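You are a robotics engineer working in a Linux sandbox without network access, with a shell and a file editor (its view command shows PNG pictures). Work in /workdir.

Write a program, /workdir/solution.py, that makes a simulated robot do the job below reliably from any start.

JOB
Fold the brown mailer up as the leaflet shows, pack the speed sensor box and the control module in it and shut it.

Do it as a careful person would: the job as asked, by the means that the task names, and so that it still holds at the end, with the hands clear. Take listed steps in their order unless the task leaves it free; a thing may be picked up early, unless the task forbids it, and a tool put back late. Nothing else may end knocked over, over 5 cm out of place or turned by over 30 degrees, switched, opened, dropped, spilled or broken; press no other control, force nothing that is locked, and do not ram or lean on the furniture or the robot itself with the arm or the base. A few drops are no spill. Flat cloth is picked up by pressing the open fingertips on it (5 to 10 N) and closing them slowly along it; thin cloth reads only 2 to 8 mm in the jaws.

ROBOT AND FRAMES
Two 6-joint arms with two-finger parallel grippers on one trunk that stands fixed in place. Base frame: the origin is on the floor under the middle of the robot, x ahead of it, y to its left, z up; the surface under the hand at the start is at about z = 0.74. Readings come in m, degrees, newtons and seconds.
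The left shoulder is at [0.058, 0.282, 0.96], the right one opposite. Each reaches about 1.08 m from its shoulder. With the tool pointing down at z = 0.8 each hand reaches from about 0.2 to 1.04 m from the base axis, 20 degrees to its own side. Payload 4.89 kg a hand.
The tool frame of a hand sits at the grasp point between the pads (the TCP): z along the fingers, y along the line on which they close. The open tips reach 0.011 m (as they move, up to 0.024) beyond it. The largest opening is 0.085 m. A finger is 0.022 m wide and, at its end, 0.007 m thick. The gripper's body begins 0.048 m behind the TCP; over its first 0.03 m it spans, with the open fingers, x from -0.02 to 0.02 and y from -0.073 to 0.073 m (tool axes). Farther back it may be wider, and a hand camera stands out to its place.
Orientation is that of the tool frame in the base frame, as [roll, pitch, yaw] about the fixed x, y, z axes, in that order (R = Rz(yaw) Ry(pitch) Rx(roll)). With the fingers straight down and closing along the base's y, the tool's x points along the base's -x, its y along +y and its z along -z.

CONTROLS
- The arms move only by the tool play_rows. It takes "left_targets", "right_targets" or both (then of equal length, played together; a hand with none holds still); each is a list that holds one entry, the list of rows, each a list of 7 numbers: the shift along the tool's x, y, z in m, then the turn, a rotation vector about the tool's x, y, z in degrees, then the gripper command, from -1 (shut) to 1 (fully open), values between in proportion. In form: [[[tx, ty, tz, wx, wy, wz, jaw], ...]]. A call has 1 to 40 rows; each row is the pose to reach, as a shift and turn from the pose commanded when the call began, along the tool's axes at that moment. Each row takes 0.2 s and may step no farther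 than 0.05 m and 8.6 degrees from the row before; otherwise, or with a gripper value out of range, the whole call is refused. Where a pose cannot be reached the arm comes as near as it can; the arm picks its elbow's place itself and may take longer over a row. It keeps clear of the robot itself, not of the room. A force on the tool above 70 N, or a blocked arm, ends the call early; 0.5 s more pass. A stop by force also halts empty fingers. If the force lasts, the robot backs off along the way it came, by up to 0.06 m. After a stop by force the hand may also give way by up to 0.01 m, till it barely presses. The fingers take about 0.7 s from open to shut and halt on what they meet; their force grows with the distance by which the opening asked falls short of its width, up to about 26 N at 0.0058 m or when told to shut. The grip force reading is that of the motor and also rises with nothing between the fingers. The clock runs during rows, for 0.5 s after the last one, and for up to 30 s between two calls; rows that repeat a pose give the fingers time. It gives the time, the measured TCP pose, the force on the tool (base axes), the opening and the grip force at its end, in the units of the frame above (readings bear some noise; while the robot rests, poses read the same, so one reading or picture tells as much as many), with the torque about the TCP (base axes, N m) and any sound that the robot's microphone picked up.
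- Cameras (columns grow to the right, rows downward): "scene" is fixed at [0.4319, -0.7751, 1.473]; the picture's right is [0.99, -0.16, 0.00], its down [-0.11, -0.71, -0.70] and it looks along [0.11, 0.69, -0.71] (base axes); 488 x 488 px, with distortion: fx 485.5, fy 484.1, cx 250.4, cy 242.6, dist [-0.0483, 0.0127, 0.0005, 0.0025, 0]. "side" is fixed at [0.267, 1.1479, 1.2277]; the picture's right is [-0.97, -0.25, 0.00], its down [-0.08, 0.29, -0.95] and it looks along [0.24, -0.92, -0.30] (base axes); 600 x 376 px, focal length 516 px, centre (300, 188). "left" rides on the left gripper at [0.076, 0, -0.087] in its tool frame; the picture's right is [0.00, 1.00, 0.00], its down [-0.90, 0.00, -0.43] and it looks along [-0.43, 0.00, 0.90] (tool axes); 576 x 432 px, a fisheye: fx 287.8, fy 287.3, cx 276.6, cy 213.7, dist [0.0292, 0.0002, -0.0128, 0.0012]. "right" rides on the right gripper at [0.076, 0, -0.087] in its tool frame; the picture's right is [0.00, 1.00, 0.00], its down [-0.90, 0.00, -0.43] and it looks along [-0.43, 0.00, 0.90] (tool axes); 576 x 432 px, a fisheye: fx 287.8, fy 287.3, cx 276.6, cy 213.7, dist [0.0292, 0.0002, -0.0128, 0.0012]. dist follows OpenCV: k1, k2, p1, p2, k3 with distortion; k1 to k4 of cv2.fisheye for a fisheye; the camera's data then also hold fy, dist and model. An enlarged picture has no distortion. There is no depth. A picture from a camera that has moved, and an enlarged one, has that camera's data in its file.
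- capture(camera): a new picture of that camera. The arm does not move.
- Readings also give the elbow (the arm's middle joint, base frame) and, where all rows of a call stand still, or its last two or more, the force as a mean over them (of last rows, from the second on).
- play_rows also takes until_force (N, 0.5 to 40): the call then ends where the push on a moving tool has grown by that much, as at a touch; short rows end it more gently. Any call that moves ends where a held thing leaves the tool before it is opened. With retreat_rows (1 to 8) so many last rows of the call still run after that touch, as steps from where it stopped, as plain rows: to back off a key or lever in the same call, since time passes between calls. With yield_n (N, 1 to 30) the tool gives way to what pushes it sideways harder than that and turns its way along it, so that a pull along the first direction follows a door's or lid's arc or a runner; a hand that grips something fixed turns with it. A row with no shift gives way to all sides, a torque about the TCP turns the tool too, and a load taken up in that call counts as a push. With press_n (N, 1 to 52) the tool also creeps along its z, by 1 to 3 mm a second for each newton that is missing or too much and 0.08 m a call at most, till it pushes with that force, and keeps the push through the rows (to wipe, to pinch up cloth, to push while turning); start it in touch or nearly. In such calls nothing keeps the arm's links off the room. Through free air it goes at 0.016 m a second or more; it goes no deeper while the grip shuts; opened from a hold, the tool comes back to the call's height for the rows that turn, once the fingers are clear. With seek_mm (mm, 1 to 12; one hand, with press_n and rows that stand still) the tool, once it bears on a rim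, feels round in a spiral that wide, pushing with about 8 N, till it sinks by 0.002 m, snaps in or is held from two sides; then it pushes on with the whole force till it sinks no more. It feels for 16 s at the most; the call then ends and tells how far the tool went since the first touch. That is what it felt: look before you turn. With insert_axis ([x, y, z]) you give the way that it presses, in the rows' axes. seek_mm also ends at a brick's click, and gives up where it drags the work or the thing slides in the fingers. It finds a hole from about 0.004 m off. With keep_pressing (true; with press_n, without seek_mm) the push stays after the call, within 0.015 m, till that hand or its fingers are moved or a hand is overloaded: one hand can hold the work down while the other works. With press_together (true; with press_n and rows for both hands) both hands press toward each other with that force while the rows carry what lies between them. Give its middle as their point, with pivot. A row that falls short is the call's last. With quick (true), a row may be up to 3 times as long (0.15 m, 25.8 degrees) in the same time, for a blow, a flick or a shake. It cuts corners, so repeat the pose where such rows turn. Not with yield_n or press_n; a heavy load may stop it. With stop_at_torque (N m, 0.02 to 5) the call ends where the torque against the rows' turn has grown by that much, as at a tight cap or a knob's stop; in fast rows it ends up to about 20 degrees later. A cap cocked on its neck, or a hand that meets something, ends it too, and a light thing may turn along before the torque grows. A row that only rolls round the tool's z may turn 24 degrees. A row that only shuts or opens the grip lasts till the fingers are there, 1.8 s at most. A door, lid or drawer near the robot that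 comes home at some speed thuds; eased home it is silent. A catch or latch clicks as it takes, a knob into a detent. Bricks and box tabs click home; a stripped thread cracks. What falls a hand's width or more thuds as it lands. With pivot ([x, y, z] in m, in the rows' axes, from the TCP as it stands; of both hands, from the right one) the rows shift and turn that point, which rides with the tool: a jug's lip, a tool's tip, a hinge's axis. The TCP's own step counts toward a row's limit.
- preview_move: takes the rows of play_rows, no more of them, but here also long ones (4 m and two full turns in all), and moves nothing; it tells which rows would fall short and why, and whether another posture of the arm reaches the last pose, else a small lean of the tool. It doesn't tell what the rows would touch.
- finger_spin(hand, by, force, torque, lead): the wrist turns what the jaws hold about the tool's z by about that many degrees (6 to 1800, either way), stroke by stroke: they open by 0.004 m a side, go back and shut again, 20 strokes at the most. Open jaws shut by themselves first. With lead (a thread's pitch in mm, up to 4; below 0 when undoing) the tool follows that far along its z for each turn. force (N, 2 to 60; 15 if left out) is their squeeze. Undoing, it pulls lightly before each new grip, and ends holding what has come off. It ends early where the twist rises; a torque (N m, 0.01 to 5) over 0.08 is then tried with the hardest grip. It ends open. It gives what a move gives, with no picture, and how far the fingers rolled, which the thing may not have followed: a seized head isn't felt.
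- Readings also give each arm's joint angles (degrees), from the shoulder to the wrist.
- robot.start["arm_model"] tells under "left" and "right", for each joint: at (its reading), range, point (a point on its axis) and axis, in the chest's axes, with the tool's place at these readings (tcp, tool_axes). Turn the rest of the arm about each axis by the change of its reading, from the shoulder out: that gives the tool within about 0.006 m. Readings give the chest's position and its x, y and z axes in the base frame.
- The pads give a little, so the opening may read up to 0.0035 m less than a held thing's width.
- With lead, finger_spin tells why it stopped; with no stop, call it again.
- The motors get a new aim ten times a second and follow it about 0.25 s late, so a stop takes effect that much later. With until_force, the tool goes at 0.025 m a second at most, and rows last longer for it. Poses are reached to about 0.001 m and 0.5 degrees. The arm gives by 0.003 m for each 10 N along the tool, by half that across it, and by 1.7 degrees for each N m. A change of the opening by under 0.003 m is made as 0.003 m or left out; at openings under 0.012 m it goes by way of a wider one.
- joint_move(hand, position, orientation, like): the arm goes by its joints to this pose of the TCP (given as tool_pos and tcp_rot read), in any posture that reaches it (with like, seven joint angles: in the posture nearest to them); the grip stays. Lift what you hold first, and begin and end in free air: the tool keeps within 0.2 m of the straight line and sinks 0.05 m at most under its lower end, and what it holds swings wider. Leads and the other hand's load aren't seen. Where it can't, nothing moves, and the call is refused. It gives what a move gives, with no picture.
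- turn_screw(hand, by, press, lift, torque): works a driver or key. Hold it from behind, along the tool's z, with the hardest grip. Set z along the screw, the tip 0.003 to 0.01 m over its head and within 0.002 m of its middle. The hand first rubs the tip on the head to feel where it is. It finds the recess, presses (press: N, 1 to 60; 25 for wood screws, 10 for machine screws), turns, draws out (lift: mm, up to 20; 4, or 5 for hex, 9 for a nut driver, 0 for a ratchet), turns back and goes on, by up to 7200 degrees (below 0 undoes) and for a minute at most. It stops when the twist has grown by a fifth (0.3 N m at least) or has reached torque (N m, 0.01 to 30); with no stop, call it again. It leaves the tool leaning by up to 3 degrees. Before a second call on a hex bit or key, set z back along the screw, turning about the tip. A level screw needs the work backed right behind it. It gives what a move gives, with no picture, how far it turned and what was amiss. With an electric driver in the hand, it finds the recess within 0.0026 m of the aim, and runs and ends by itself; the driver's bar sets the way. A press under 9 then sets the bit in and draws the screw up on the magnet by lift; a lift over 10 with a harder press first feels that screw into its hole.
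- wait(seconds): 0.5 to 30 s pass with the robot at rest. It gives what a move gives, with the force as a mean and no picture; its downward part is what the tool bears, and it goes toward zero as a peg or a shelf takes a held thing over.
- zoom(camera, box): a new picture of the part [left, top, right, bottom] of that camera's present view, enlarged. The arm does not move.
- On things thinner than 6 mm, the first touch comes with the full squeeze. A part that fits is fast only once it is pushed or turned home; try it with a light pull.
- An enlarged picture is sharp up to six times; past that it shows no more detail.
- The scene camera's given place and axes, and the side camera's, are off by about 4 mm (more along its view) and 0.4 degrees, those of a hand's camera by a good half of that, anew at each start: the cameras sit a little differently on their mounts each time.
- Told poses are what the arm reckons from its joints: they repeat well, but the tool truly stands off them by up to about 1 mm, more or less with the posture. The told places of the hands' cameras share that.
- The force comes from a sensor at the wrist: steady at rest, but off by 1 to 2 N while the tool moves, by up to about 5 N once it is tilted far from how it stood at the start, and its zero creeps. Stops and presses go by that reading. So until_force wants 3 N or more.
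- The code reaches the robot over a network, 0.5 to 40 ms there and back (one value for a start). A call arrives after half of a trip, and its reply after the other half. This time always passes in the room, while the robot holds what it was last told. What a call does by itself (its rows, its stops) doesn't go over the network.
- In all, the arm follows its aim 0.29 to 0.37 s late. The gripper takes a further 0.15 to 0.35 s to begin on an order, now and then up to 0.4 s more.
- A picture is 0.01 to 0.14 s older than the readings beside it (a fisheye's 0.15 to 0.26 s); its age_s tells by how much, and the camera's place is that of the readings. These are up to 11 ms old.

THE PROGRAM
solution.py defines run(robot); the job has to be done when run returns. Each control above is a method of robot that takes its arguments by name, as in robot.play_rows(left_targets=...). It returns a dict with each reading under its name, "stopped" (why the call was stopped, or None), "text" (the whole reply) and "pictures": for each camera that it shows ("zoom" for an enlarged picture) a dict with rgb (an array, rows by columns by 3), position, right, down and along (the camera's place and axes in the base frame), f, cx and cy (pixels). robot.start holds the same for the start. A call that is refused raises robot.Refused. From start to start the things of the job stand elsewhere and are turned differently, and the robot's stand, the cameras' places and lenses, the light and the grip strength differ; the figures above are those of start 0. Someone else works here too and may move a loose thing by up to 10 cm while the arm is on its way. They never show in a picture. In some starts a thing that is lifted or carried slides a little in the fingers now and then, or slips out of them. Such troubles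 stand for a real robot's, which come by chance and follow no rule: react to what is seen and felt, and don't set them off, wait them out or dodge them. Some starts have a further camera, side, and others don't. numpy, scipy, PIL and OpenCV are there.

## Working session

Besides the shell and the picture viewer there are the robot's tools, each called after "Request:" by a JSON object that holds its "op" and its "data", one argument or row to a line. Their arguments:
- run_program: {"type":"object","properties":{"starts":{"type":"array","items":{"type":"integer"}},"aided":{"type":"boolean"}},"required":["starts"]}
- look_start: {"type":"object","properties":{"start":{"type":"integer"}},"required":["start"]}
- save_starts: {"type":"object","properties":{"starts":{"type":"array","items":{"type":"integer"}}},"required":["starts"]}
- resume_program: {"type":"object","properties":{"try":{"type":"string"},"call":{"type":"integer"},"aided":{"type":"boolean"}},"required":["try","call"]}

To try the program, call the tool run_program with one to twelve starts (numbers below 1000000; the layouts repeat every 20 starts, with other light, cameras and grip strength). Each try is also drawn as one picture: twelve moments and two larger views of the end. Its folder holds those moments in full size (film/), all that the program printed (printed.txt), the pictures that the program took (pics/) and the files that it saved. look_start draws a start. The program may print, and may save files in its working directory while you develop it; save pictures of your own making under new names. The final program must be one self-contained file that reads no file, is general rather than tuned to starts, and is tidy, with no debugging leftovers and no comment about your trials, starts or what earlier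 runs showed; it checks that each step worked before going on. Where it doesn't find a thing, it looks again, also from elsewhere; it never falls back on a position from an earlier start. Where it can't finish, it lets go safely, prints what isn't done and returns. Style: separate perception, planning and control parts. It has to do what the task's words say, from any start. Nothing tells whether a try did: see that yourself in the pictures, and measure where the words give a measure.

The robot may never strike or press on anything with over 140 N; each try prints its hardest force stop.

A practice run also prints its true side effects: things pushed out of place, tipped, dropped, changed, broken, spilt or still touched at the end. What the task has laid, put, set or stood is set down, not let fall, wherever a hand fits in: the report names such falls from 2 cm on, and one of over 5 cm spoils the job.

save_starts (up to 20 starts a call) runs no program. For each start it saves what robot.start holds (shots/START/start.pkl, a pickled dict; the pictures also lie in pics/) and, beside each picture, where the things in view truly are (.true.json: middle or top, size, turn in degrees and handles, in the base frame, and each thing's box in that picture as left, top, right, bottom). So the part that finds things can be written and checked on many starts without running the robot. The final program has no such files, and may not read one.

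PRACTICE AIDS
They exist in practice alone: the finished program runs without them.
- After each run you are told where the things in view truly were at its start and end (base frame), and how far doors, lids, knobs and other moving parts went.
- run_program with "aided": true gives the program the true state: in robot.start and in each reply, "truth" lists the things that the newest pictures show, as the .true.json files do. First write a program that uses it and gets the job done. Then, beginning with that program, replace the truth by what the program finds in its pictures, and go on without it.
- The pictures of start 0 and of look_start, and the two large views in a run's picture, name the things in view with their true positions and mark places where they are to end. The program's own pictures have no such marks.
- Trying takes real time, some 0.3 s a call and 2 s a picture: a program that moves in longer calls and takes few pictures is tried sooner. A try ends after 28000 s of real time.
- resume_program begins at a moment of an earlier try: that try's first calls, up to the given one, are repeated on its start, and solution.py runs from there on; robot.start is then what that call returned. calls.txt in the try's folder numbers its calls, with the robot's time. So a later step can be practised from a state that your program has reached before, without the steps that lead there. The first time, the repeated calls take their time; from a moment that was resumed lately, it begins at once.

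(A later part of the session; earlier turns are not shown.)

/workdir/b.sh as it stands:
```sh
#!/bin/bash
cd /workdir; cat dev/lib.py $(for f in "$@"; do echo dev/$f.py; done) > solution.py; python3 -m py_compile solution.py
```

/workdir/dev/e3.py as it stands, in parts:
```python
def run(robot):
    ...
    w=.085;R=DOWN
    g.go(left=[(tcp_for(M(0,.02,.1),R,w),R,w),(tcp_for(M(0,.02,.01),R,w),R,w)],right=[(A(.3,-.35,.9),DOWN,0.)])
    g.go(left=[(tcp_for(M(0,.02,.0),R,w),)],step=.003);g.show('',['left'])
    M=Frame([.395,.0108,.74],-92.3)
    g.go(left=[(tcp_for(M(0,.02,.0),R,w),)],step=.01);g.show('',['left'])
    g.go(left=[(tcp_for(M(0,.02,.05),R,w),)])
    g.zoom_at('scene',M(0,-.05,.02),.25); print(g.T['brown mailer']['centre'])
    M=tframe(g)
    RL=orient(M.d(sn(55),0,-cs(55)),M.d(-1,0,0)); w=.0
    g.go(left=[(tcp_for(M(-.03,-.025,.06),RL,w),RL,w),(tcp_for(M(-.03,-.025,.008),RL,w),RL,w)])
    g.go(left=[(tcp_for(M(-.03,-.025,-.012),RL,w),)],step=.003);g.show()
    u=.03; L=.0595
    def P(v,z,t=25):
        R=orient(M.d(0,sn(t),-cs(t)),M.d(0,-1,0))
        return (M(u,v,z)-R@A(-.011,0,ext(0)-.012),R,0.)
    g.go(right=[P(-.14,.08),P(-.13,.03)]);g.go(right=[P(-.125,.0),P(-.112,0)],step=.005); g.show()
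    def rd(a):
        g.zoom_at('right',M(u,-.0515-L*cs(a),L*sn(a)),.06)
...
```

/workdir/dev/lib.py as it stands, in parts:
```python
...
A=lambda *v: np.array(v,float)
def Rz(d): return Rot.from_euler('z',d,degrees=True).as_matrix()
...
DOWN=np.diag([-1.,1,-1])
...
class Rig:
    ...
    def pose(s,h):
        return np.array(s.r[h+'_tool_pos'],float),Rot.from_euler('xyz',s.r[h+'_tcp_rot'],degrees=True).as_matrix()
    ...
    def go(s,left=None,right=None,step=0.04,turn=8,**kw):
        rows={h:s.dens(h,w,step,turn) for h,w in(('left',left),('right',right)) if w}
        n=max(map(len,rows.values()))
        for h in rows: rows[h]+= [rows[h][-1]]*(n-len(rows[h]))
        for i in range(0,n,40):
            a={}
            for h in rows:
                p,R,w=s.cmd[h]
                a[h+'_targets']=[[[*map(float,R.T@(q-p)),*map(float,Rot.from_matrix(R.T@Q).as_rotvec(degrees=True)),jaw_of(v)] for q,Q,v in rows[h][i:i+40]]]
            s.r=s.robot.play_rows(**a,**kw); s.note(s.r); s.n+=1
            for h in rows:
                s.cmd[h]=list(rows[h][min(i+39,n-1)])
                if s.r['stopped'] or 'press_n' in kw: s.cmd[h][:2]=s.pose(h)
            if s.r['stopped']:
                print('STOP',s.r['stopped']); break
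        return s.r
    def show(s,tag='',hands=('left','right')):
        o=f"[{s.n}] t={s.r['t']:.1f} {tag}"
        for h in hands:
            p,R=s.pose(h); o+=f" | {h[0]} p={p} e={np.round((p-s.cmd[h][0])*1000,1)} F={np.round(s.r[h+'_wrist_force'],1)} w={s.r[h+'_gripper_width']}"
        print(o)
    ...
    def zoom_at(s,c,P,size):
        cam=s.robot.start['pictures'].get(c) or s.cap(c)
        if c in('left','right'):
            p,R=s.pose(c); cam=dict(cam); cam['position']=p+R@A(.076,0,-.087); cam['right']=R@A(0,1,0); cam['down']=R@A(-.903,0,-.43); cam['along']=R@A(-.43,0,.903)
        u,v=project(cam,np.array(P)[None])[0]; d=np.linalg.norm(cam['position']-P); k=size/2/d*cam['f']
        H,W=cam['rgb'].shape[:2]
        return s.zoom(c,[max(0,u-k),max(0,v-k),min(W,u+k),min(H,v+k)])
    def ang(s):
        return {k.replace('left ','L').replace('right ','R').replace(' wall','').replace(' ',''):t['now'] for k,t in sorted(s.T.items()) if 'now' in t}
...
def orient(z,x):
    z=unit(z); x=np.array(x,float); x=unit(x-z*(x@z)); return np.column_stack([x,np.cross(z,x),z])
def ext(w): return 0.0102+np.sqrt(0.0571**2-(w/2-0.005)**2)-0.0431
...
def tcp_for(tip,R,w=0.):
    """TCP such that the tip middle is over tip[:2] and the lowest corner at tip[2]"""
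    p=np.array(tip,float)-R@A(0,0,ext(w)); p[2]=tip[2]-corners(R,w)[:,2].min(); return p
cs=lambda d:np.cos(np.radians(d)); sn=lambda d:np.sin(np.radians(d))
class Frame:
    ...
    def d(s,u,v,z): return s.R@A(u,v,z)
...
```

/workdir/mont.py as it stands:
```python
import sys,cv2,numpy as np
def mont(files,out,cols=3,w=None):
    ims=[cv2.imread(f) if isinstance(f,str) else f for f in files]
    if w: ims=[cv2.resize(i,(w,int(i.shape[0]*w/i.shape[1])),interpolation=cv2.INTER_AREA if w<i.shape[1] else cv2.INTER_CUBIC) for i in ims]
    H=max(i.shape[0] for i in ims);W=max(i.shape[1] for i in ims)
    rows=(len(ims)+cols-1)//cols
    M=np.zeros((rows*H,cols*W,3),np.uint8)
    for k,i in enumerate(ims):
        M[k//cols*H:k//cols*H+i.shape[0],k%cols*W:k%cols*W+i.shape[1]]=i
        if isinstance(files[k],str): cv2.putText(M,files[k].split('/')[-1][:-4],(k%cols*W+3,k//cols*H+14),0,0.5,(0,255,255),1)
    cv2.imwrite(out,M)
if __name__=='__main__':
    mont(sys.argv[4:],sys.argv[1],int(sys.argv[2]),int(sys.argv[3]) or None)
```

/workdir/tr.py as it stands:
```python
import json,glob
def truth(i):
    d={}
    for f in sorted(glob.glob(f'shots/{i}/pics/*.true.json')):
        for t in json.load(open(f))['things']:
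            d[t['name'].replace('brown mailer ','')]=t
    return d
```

View /workdir/v/a.png

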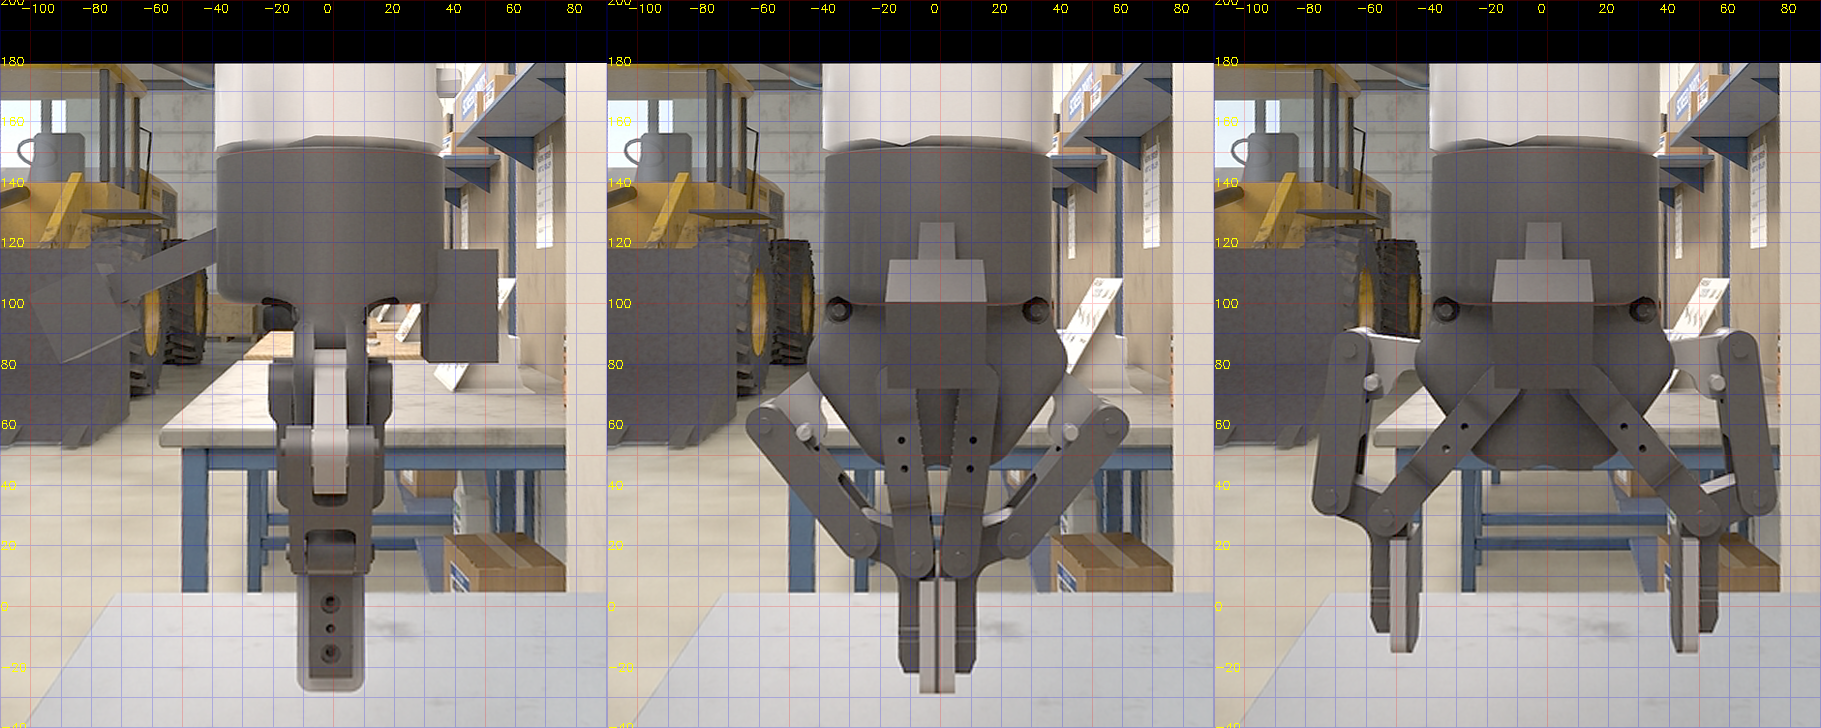

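View /workdir/runs/011_start0/film.png

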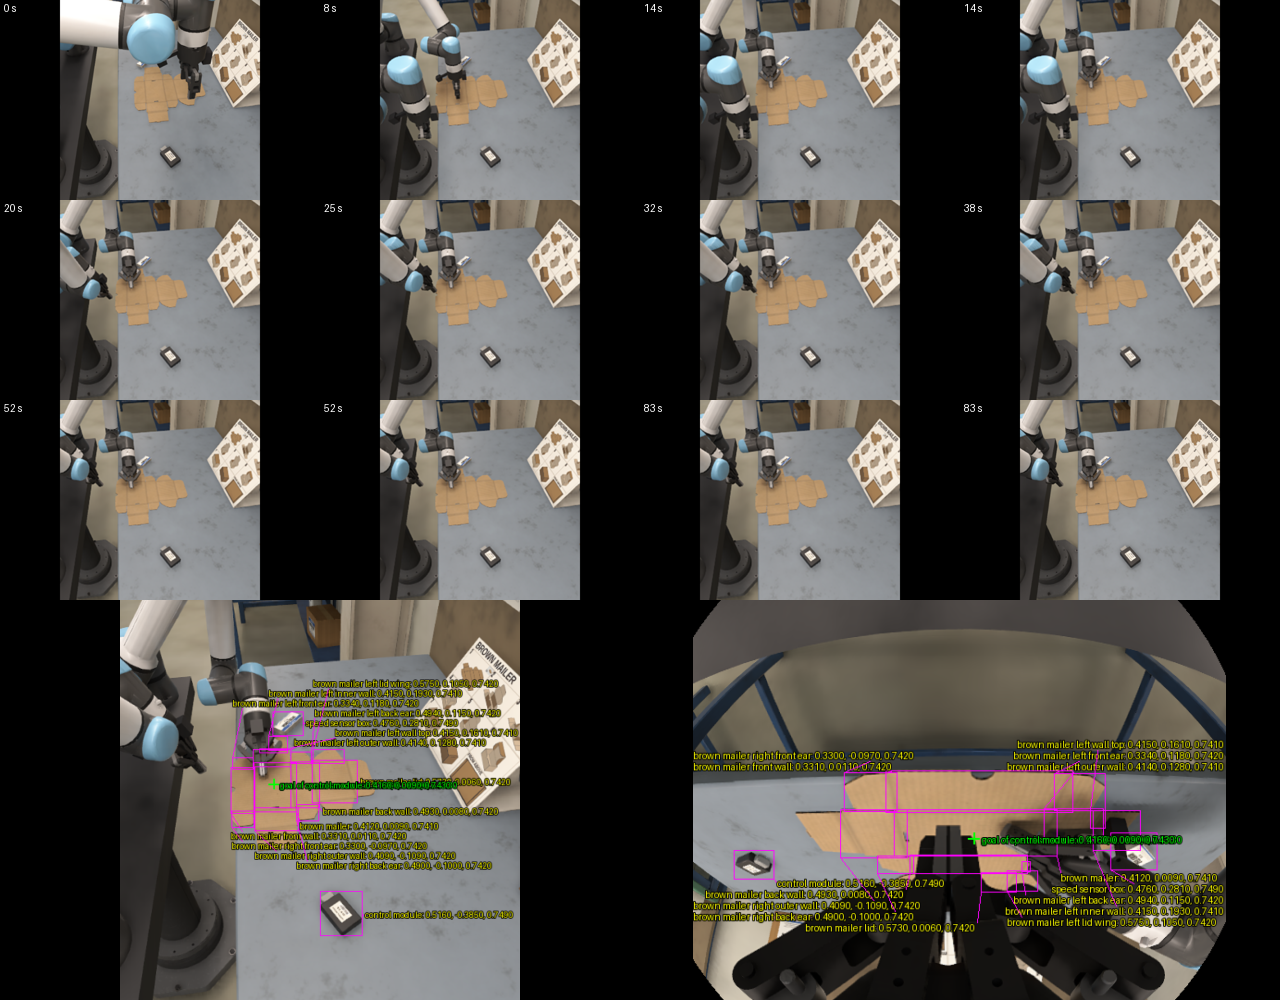

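```bash
cd /workdir; python3 - <<'E'
s=open('dev/lib.py').read()
s=s.replace("""            if s.r['stopped']:
                print('STOP',s.r['stopped']); break""","""            head=s.r['text'].split('t: ')[0].strip() if not s.r['text'].startswith('t: ') else ''
            if head and not s.r['stopped']:
                print('NOTE',head[:400])
                for h in rows:
                    if 'measured' in head and h in head: s.cmd[h][:2]=s.pose(h)
            if s.r['stopped']:
                print('STOP',s.r['stopped'][:150]); break""")
open('dev/lib.py','w').write(s)
E
cat > dev/e5.py <<'E'
def run(robot):
    g=Rig(robot)
    M=Frame([.510,.0108,.74],-92.3)
    RL=orient(M.d(sn(35),0,-cs(35)),M.d(-1,0,0)); w=.06
    g.go(left=[(tcp_for(M(-.11,.0,.06),RL,w),RL,w),(tcp_for(M(-.11,.0,.008),RL,w),RL,w)],right=[(M(.06,0,.15),DOWN,0.)])
    g.go(left=[(tcp_for(M(-.11,.0,-.014),RL,w),)],step=.004);g.show()
    for name,R,w in[('flat shut',DOWN,0.),('flat open',DOWN,.085),('xedge',orient(M.d(-sn(25),0,-cs(25)),M.d(-1,0,0)),0.),('yedge',orient(M.d(-sn(25),0,-cs(25)),M.d(0,-1,0)),0.)]:
        u=.1
        g.go(right=[(tcp_for(M(u,0,.08),R,w),R,w),(tcp_for(M(u,0,.008),R,w),)]+[(None,)]*3)
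        g.go(right=[(tcp_for(M(u,0,0),R,w),)],step=.003); F0=M.R.T@g.r['right_wrist_force']
        g.go(right=[(tcp_for(M(u+.015,0,0),R,w),)],step=.003); F1=M.R.T@g.r['right_wrist_force']
        F2=M.R.T@robot.wait(seconds=2)['right_wrist_force']
        g.go(right=[(tcp_for(M(u-.015,0,0),R,w),)],step=.003); F3=M.R.T@g.r['right_wrist_force']
        g.go(right=[(tcp_for(M(u,0,.03),R,w),)]); F4=M.R.T@g.r['right_wrist_force']
        print(name,*[np.round(F-F4,1) for F in(F0,F1,F2,F3)])
    g.go(left=[(A(.5,.3,.95),)],right=[(M(.06,0,.15),DOWN,0.)])
    g.go(right=[(A(.28,-.02,.85),orient(A(sn(25),0,-cs(25)),A(-1,0,0)))])
    g.go(right=[(A(.28,-.02,.746),)],step=.01); print(g.r['text'][:500])
E
./b.sh e5
```

```text
(no output)
```

Request:
{"op": "run_program", "data": {
  "starts": [0]
}}

```text
start 0: the program ran to its end; ended at 62 s after 29 calls; force stops 0; side effects: none; picture: runs/012_start0/film.png
truly, at the start (base frame, m): brown mailer middle [0.51, 0.011, 0.741], turned -92.0 degrees; speed sensor box middle [0.476, 0.281, 0.749], turned -130.0 degrees; brown mailer inside top [0.514, 0.01, 0.743], turned -92.0 degrees; control module middle [0.516, -0.385, 0.749], turned 117.0 degrees; brown mailer left inner wall middle [0.517, 0.195, 0.741], turned to -0.0 degrees (shut 90.0, open 0.0); brown mailer left wall top middle [0.516, 0.162, 0.741], turned to -0.0 degrees (shut 90.0, open 0.0); brown mailer left back ear middle [0.594, 0.115, 0.741], turned to 0.0 degrees (shut 90.0, open 0.0); brown mailer left outer wall middle [0.515, 0.129, 0.741], turned to -0.0 degrees (shut 90.0, open 0.0); brown mailer left lid wing middle [0.675, 0.103, 0.741], turned to 0.0 degrees (shut 90.0, open 0.0); brown mailer left front ear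 middle [0.434, 0.121, 0.741], turned to -0.0 degrees (shut 90.0, open 0.0); brown mailer right inner wall middle [0.502, -0.174, 0.741], turned to -0.0 degrees (shut 90.0, open 0.0); brown mailer back wall middle [0.591, 0.007, 0.741], turned to -0.0 degrees (shut 90.0, open 0.0); brown mailer lid middle [0.671, 0.004, 0.741], turned to -0.0 degrees (shut 90.0, open 0.0); brown mailer right wall top middle [0.504, -0.141, 0.741], turned to -0.0 degrees (shut 90.0, open 0.0); brown mailer tuck flap middle [0.747, 0.001, 0.741], turned to -0.0 degrees (shut 90.0, open 0.0); brown mailer right back ear middle [0.585, -0.1, 0.741], turned to 0.0 degrees (shut 90.0, open 0.0)
truly, at the end (base frame, m): brown mailer middle [0.509, 0.018, 0.742], turned -93.0 degrees; speed sensor box middle [0.476, 0.281, 0.749], turned -130.0 degrees; brown mailer inside top [0.513, 0.018, 0.743], turned -93.0 degrees; control module middle [0.516, -0.385, 0.749], turned 117.0 degrees; brown mailer left wall top middle [0.516, 0.17, 0.742], turned to 0.4 degrees (shut 90.0, open 0.0); brown mailer left inner wall middle [0.518, 0.202, 0.742], turned to -0.0 degrees (shut 90.0, open 0.0); brown mailer left outer wall middle [0.515, 0.136, 0.742], turned to -0.0 degrees (shut 90.0, open 0.0); brown mailer left front ear middle [0.434, 0.129, 0.742], turned to 0.0 degrees (shut 90.0, open 0.0); brown mailer left back ear middle [0.594, 0.122, 0.742], turned to 0.0 degrees (shut 90.0, open 0.0); brown mailer front wall middle [0.428, 0.022, 0.742], turned to 0.0 degrees (shut 90.0, open 0.0); brown mailer right front ear middle [0.424, -0.086, 0.742], turned to 0.0 degrees (shut 90.0, open 0.0); brown mailer left lid wing middle [0.675, 0.109, 0.742], turned to 0.0 degrees (shut 90.0, open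 0.0); brown mailer back wall middle [0.591, 0.014, 0.742], turned to -0.0 degrees (shut 90.0, open 0.0); brown mailer right outer wall middle [0.504, -0.101, 0.742], turned to -0.0 degrees (shut 90.0, open 0.0); brown mailer lid middle [0.67, 0.01, 0.742], turned to 0.0 degrees (shut 90.0, open 0.0); brown mailer right wall top middle [0.502, -0.134, 0.742], turned to 0.1 degrees (shut 90.0, open 0.0)
truly, parts that move: brown mailer left inner wall turns from 90 (shut) to 0 (open) degrees: -0 at the start, -0 to -0 on the way, -0 at the end; brown mailer left wall top turns from 90 (shut) to 0 (open) degrees: -0 at the start, -0 to 0.4 on the way, 0.4 at the end; brown mailer left back ear turns from 90 (shut) to 0 (open) degrees: 0 at the start, 0 to 0 on the way, 0 at the end; brown mailer left outer wall turns from 90 (shut) to 0 (open) degrees: -0 at the start, -0 to -0 on the way, -0 at the end; brown mailer left lid wing turns from 90 (shut) to 0 (open) degrees: 0 at the start, 0 to 0 on the way, 0 at the end; brown mailer left front ear turns from 90 (shut) to 0 (open) degrees: -0 at the start, -0 to -0 on the way, 0 at the end; brown mailer right inner wall turns from 90 (shut) to 0 (open) degrees: -0 at the start, -0 to 0.1 on the way, 0.1 at the end; brown mailer back wall turns from 90 (shut) to 0 (open) degrees: -0 at the start, -0 to -0 on the way, -0 at the end
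[2] t=6.8  | l p=[0.5161 0.131  0.7626] e=[ 1.3 -0.3 15.2] F=[-4.7 -4.4 42.4] w=0.0636 | r p=[ 0.5067 -0.0493  0.8905] e=[-0.9 -0.1  0.5] F=[-0.5 -0.4  0. ] w=0.0
flat shut [ 0.4 -0.3  6.7] [-3.6  0.2  5.9] [-3.9  0.6  6. ] [ 7.8 -0.8  8.2]
flat open [ 1.2 -1.4  8.9] [-5.1  0.1  7.8] [-5.   0.5  8. ] [5.5 0.3 7.6]
xedge [ 2.6 -0.1  8. ] [-3.9  0.3  6.9] [-4.   0.   7.1] [4.  0.5 6.4]
yedge [-0.3 -0.7  3. ] [-2.5  0.7  3.9] [-2.2  0.4  3.8] [3.1 0.  4.7]
STOP stopped in row 3 (left hand): the held thing left the tool; the commanded pose is now the measured one
t: 61.7
left_tool_pos: [0.5098, 0.1853, 0.8115]
left_tcp_rot: [179.8, 34.9, 87.4]
left_wrist_force: [0.2, 0.0, -0.9]
left_ft_torque: [-0.06, 0.01, -0.03]
left_gripper_width: 0.0604
left_gripper_force: 0.0
left_joint angles: [-4.8, 20.6, 0.0, 129.3, 145.1, 55.4, -98.9]
left_elbow: [0.2098, 0.426, 1.358]
right_tool_pos: [0.2788, -0.02, 0.7593]
right_tcp_rot: [179.9, 25.1, -179.8]
right_wrist_force: [-0.4, 0.4, -0.3]
right_ft_torque: [-0.01, -0.12, -0.05]
right_gripper_width: 0.0
right_gripper_forc
```

```bash
cd /workdir; python3 - <<'E'
s=open('dev/lib.py').read()
a=s.index("            head=s.r['text']"); b=s.index("            if s.r['stopped']:\n                print")
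s=s[:a]+"""            extra=[l for l in s.r['text'].split('\\n') if not l.startswith(('t: ','left','right','chest'))]
            if extra and not s.r['stopped']: print('NOTE',' '.join(extra)[:400])
            odd=[l for l in s.r['text'].split('\\n') if 'short' in l]
            if odd and not extra: print('ODD',odd)
            if s.r['stopped'] and 'held thing' in s.r['stopped']:
                return s.go(left=left and left[-1:],right=right and right[-1:],step=step,turn=turn,**kw)
"""+s[b:]
open('dev/lib.py','w').write(s)
s=open('dev/e3.py').read()
s=s.replace("orient(M.d(sn(55),0,-cs(55)),M.d(-1,0,0))","orient(M.d(sn(50),0,-cs(50)),M.d(1,0,0))")
s=s.replace("g.go(left=[(tcp_for(M(-.03,-.025,.06),RL,w),RL,w),","g.go(left=[(M(0,0,.15),Rz(90)@DOWN,0.)]); g.go(left=[(tcp_for(M(-.03,-.025,.06),RL,w),RL,w),")
s=s.replace("M.d(0,-1,0))\n        return (M(u,v,z)-R@A(-.011,0,ext(0)-.012),R,0.)","M.d(1,0,0))\n        return (M(u,v,z)-R@A(0,-.0125,ext(0)-.016),R,0.)")
open('dev/e3.py','w').write(s)
E
./b.sh e3
```

```text
(no output)
```

Request:
{"op": "run_program", "data": {
  "starts": [0],
  "aided": true
}}

```text
start 0: the program ran to its end; ended at 86 s after 41 calls; force stops 0; side effects: wj mailer is still touched; picture: runs/013_start0/film.png
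truly, at the start (base frame, m): brown mailer middle [0.51, 0.011, 0.741], turned -92.0 degrees; speed sensor box middle [0.476, 0.281, 0.749], turned -130.0 degrees; brown mailer inside top [0.514, 0.01, 0.743], turned -92.0 degrees; control module middle [0.516, -0.385, 0.749], turned 117.0 degrees; brown mailer left inner wall middle [0.517, 0.195, 0.741], turned to -0.0 degrees (shut 90.0, open 0.0); brown mailer left wall top middle [0.516, 0.162, 0.741], turned to -0.0 degrees (shut 90.0, open 0.0); brown mailer left back ear middle [0.594, 0.115, 0.741], turned to 0.0 degrees (shut 90.0, open 0.0); brown mailer left outer wall middle [0.515, 0.129, 0.741], turned to -0.0 degrees (shut 90.0, open 0.0); brown mailer left lid wing middle [0.675, 0.103, 0.741], turned to 0.0 degrees (shut 90.0, open 0.0); brown mailer left front ear middle [0.434, 0.121, 0.741], turned to -0.0 degrees (shut 90.0, open 0.0); brown mailer right inner wall middle [0.502, -0.174, 0.741], turned to -0.0 degrees (shut 90.0, open 0.0); brown mailer back wall middle [0.591, 0.007, 0.741], turned to -0.0 degrees (shut 90.0, open 0.0); brown mailer lid middle [0.671, 0.004, 0.741], turned to -0.0 degrees (shut 90.0, open 0.0); brown mailer right wall top middle [0.504, -0.141, 0.741], turned to -0.0 degrees (shut 90.0, open 0.0); brown mailer tuck flap middle [0.747, 0.001, 0.741], turned to -0.0 degrees (shut 90.0, open 0.0); brown mailer right back ear middle [0.585, -0.1, 0.741], turned to 0.0 degrees (shut 90.0, open 0.0)
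truly, at the end (base frame, m): brown mailer middle [0.421, 0.015, 0.741], turned -82.0 degrees; speed sensor box middle [0.476, 0.281, 0.749], turned -130.0 degrees; brown mailer inside top [0.425, 0.015, 0.743], turned -82.0 degrees; control module middle [0.516, -0.385, 0.749], turned 117.0 degrees; brown mailer front wall middle [0.347, 0.005, 0.759], turned to 35.7 degrees (shut 90.0, open 0.0); brown mailer left outer wall middle [0.406, 0.132, 0.742], turned to 0.0 degrees (shut 90.0, open 0.0); brown mailer left front ear middle [0.332, 0.111, 0.757], turned to -3.8 degrees (shut 90.0, open 0.0); brown mailer left wall top middle [0.401, 0.165, 0.742], turned to 0.0 degrees (shut 90.0, open 0.0); brown mailer back wall middle [0.502, 0.026, 0.742], turned to -0.0 degrees (shut 90.0, open 0.0); brown mailer left back ear middle [0.486, 0.132, 0.742], turned to 0.1 degrees (shut 90.0, open 0.0); brown mailer left inner wall middle [0.397, 0.198, 0.742], turned to 0.0 degrees (shut 90.0, open 0.0); brown mailer right front ear middle [0.362, -0.102, 0.758], turned to 0.0 degrees (shut 90.0, open 0.0); brown mailer right outer wall middle [0.437, -0.103, 0.742], turned to 0.0 degrees (shut 90.0, open 0.0); brown mailer right back ear middle [0.515, -0.081, 0.742], turned to 0.0 degrees (shut 90.0, open 0.0); brown mailer lid middle [0.582, 0.037, 0.742], turned to -0.0 degrees (shut 90.0, open 0.0); brown mailer left lid wing middle [0.568, 0.135, 0.742], turned to 0.0 degrees (shut 90.0, open 0.0)
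truly, parts that move: brown mailer left inner wall turns from 90 (shut) to 0 (open) degrees: -0 at the start, -0 to -0 on the way, 0 at the end; brown mailer left wall top turns from 90 (shut) to 0 (open) degrees: -0 at the start, -0 to -0 on the way, 0 at the end; brown mailer left back ear turns from 90 (shut) to 0 (open) degrees: 0 at the start, 0 to 0.1 on the way, 0.1 at the end; brown mailer left outer wall turns from 90 (shut) to 0 (open) degrees: -0 at the start, -0 to -0 on the way, 0 at the end; brown mailer left lid wing turns from 90 (shut) to 0 (open) degrees: 0 at the start, 0 to 0 on the way, 0 at the end; brown mailer left front ear turns from 90 (shut) to 0 (open) degrees: -0 at the start, -20.7 to -0 on the way, -3.8 at the end; brown mailer right inner wall turns from 90 (shut) to 0 (open) degrees: -0 at the start, -0 to -0 on the way, 0 at the end; brown mailer back wall turns from 90 (shut) to 0 (open) degrees: -0 at the start, -0 to -0 on the way, -0 at the end
[2] t=4.5  | l p=[0.5301 0.0104 0.7533] e=[0.1 0.4 3.1] F=[-1.4  0.8  7.9] w=0.0857
[3] t=7.5  | l p=[0.4158 0.0102 0.7533] e=[0.8 0.2 3.1] F=[ 2.5 -0.6  7.2] w=0.0857
[0.411, 0.009, 0.741]
[8] t=16.1  | l p=[0.3864 0.0582 0.7653] e=[-0.4  0.4 13.5] F=[-5.1  0.4 42.9] w=0.0 | r p=[ 0.2998 -0.3501  0.8999] e=[-0.2 -0.1 -0.1] F=[0.3 0.  0.3] w=0.0
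[10] t=22.2  | l p=[0.3865 0.0582 0.7653] e=[-0.3  0.4 13.5] F=[-4.7  0.2 42.7] w=0.0 | r p=[ 0.2838 -0.019   0.7421] e=[ 0.  -0.2  0.1] F=[-1.3  0.7 -0.6] w=0.0
10 8.8 [-2.6 -4.8 -3. ] tan 3.7
20 17.8 [-0.6 -5.9 -3.5] tan 5.1
30 28.6 [-1.  -8.6 -2. ] tan 5.9
45 44.0 [ 0.9 -6.3 -0.5] tan 4.7
60 58.8 [-0.3 -7.5 -2.3] tan 7.6
40 41.0 [-0.7 -1.1 -0.3] tan 1.0
20 27.1 [-1.1 -0.7  0.1] tan 0.2
60 58.7 [ 0.3 -7.4 -2.1] tan 7.4
90 73.4 [  3.5 -14.2  -1.7] tan 14.1
70 57.8 [-0.1 -1.8 -1.2] tan 2.2
50 35.9 [-0.6 -0.8 -0.2] tan 0.6
30 35.7 [-1.  -0.4 -0.1] tan 0.3
60 35.7 [-0.2 -0.9 -1.3] tan 1.6
60 35.7 [-0.2 -0.9 -1.3] tan 1.6
60 35.7 [-0.2 -0.9 -1.3] tan 1.6
```

```bash
cd /workdir
cat > dev/e2.py <<'E'
def run(robot):
    g=Rig(robot)
    M=Frame([.510,.0108,.74],-92.3)
    RL=orient(M.d(sn(45),0,-cs(45)),M.d(1,0,0)); w=.05
    g.go(left=[(M(-.1,0,.2),Rz(90)@DOWN,w)],right=[(M(.05,-.15,.15),Rz(90)@DOWN,0.)])
    g.go(left=[(tcp_for(M(-.04,.01,.06),RL,w),RL,w),(tcp_for(M(-.04,.01,.008),RL,w),RL,w)])
    g.go(left=[(tcp_for(M(-.04,.01,-.014),RL,w),)],step=.004);g.show()
    L=.0595
    def trial(name,t0,w,yl,u,pre,k):
        def P(v,z,t):
            R=orient(M.d(0,sn(t),-cs(t)),M.d(1,0,0)); return (M(u,v,z)-R@A(0,yl,ext(w)),R,w)
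        g.go(right=[P(-.125,.05,t0),P(-.12,.006,t0)]+[(None,)]*3); g.go(right=[P(-.12,-.001,t0)],step=.002); g.show(name,['right'])
        z0=-.001+(g.pose('right')[0]-g.cmd['right'][0])[2]-.0003
        g.go(right=[P(-.111,z0,t0),P(-.111+pre,z0,t0)],step=.002); g.show(name,['right'])
        pa=0
        for a in(5,10,15,20,30,40):
            g.go(right=[P(-.0515-(L-pre)*cs(b),z0+L*sn(b),t0-k*b) for b in np.arange(pa+1,a+1,1)],step=.003); pa=a
            g.zoom_at('right',M(u,-.0515-L*cs(a),L*sn(a)),.09)
            F=M.R.T@g.r['right_wrist_force']; th=g.ang().get('front')
            print(' ',a,th,np.round(F,1),'rad',round(-F[1]*cs(th)+F[2]*sn(th),1),'tan',round(-F[1]*sn(th)-F[2]*cs(th),1))
            if th<1 and a>5: break
        g.go(right=[P(-.125,.06,t0)],step=.005)
        return th>1
    trial('pad',4,.085,.0425,.03,.006,0) or trial('back',-2,0.,-.007,.03,.007,0)
    g.zoom_at('right',M(0,-.1,0),.1);print(g.ang().get('front'))
E
./b.sh e2
```

```text
(no output)
```

Request:
{"op": "run_program", "data": {
  "starts": [0],
  "aided": true
}}

```text
start 0: the program ran to its end; ended at 28 s after 20 calls; force stops 0; side effects: wj mailer is still touched; picture: runs/014_start0/film.png
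truly, at the start (base frame, m): brown mailer middle [0.51, 0.011, 0.741], turned -92.0 degrees; speed sensor box middle [0.476, 0.281, 0.749], turned -130.0 degrees; brown mailer inside top [0.514, 0.01, 0.743], turned -92.0 degrees; control module middle [0.516, -0.385, 0.749], turned 117.0 degrees; brown mailer left inner wall middle [0.517, 0.195, 0.741], turned to -0.0 degrees (shut 90.0, open 0.0); brown mailer left wall top middle [0.516, 0.162, 0.741], turned to -0.0 degrees (shut 90.0, open 0.0); brown mailer left back ear middle [0.594, 0.115, 0.741], turned to 0.0 degrees (shut 90.0, open 0.0); brown mailer left outer wall middle [0.515, 0.129, 0.741], turned to -0.0 degrees (shut 90.0, open 0.0); brown mailer left lid wing middle [0.675, 0.103, 0.741], turned to 0.0 degrees (shut 90.0, open 0.0); brown mailer left front ear middle [0.434, 0.121, 0.741], turned to -0.0 degrees (shut 90.0, open 0.0); brown mailer right inner wall middle [0.502, -0.174, 0.741], turned to -0.0 degrees (shut 90.0, open 0.0); brown mailer back wall middle [0.591, 0.007, 0.741], turned to -0.0 degrees (shut 90.0, open 0.0); brown mailer lid middle [0.671, 0.004, 0.741], turned to -0.0 degrees (shut 90.0, open 0.0); brown mailer right wall top middle [0.504, -0.141, 0.741], turned to -0.0 degrees (shut 90.0, open 0.0); brown mailer tuck flap middle [0.747, 0.001, 0.741], turned to -0.0 degrees (shut 90.0, open 0.0); brown mailer right back ear middle [0.585, -0.1, 0.741], turned to 0.0 degrees (shut 90.0, open 0.0)
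truly, at the end (base frame, m): brown mailer middle [0.512, 0.011, 0.741], turned -91.0 degrees; speed sensor box middle [0.476, 0.281, 0.749], turned -130.0 degrees; brown mailer inside top [0.516, 0.011, 0.743], turned -91.0 degrees; control module middle [0.516, -0.385, 0.749], turned 117.0 degrees; brown mailer left outer wall middle [0.515, 0.129, 0.742], turned to 0.1 degrees (shut 90.0, open 0.0); brown mailer front wall middle [0.431, 0.013, 0.746], turned to 7.8 degrees (shut 90.0, open 0.0); brown mailer left back ear middle [0.595, 0.116, 0.742], turned to 0.0 degrees (shut 90.0, open 0.0); brown mailer back wall middle [0.594, 0.009, 0.742], turned to 0.0 degrees (shut 90.0, open 0.0); brown mailer left wall top middle [0.516, 0.163, 0.742], turned to 0.0 degrees (shut 90.0, open 0.0); brown mailer right front ear middle [0.43, -0.094, 0.745], turned to 0.0 degrees (shut 90.0, open 0.0); brown mailer left front ear middle [0.435, 0.12, 0.745], turned to 0.0 degrees (shut 90.0, open 0.0); brown mailer left inner wall middle [0.517, 0.195, 0.742], turned to -0.0 degrees (shut 90.0, open 0.0); brown mailer right outer wall middle [0.509, -0.108, 0.742], turned to 0.1 degrees (shut 90.0, open 0.0); brown mailer left lid wing middle [0.676, 0.106, 0.742], turned to 0.0 degrees (shut 90.0, open 0.0); brown mailer lid middle [0.674, 0.007, 0.742], turned to -0.0 degrees (shut 90.0, open 0.0); brown mailer right wall top middle [0.508, -0.141, 0.742], turned to -0.0 degrees (shut 90.0, open 0.0)
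truly, parts that move: brown mailer left inner wall turns from 90 (shut) to 0 (open) degrees: -0 at the start, -0 to -0 on the way, -0 at the end; brown mailer left wall top turns from 90 (shut) to 0 (open) degrees: -0 at the start, -0 to -0 on the way, 0 at the end; brown mailer left back ear turns from 90 (shut) to 0 (open) degrees: 0 at the start, 0 to 0 on the way, 0 at the end; brown mailer left outer wall turns from 90 (shut) to 0 (open) degrees: -0 at the start, -0 to 0.1 on the way, 0.1 at the end; brown mailer left lid wing turns from 90 (shut) to 0 (open) degrees: 0 at the start, 0 to 0 on the way, 0 at the end; brown mailer left front ear turns from 90 (shut) to 0 (open) degrees: -0 at the start, -0 to -0 on the way, 0 at the end; brown mailer right inner wall turns from 90 (shut) to 0 (open) degrees: -0 at the start, -0 to -0 on the way, -0 at the end; brown mailer back wall turns from 90 (shut) to 0 (open) degrees: -0 at the start, -0 to -0 on the way, 0 at the end
[3] t=7.1  | l p=[0.5226 0.0654 0.764 ] e=[ 0.4  0.5 15.7] F=[-6.3 -0.1 43.8] w=0.0521 | r p=[ 0.3576 -0.033   0.8903] e=[-0.5  0.1  0.3] F=[0.  0.2 0.3] w=0.0
[5] t=10.8 pad | r p=[ 0.43   -0.0162  0.7537] e=[-0.5 -0.2  1.6] F=[ 0.2 -1.2  3.6] w=0.0857
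[6] t=13.1 pad | r p=[ 0.4416 -0.0167  0.7534] e=[-3.9 -0.1 -0. ] F=[-12.7   0.2   1.5] w=0.0857
  5 3.9 [ 0.2 -9.7 -1.2] rad 9.6 tan 1.9
  10 8.1 [-0.5 -8.8 -1.5] rad 8.5 tan 2.7
  15 13.1 [ 0.  -8.2 -2.3] rad 7.5 tan 4.1
  20 18.1 [ 0.5 -9.  -1.8] rad 8.0 tan 4.5
  30 27.6 [ 1.  -8.2 -0.8] rad 6.9 tan 4.5
  40 7.8 [-0.3 -0.5 -0.6] rad 0.4 tan 0.7
7.8
```

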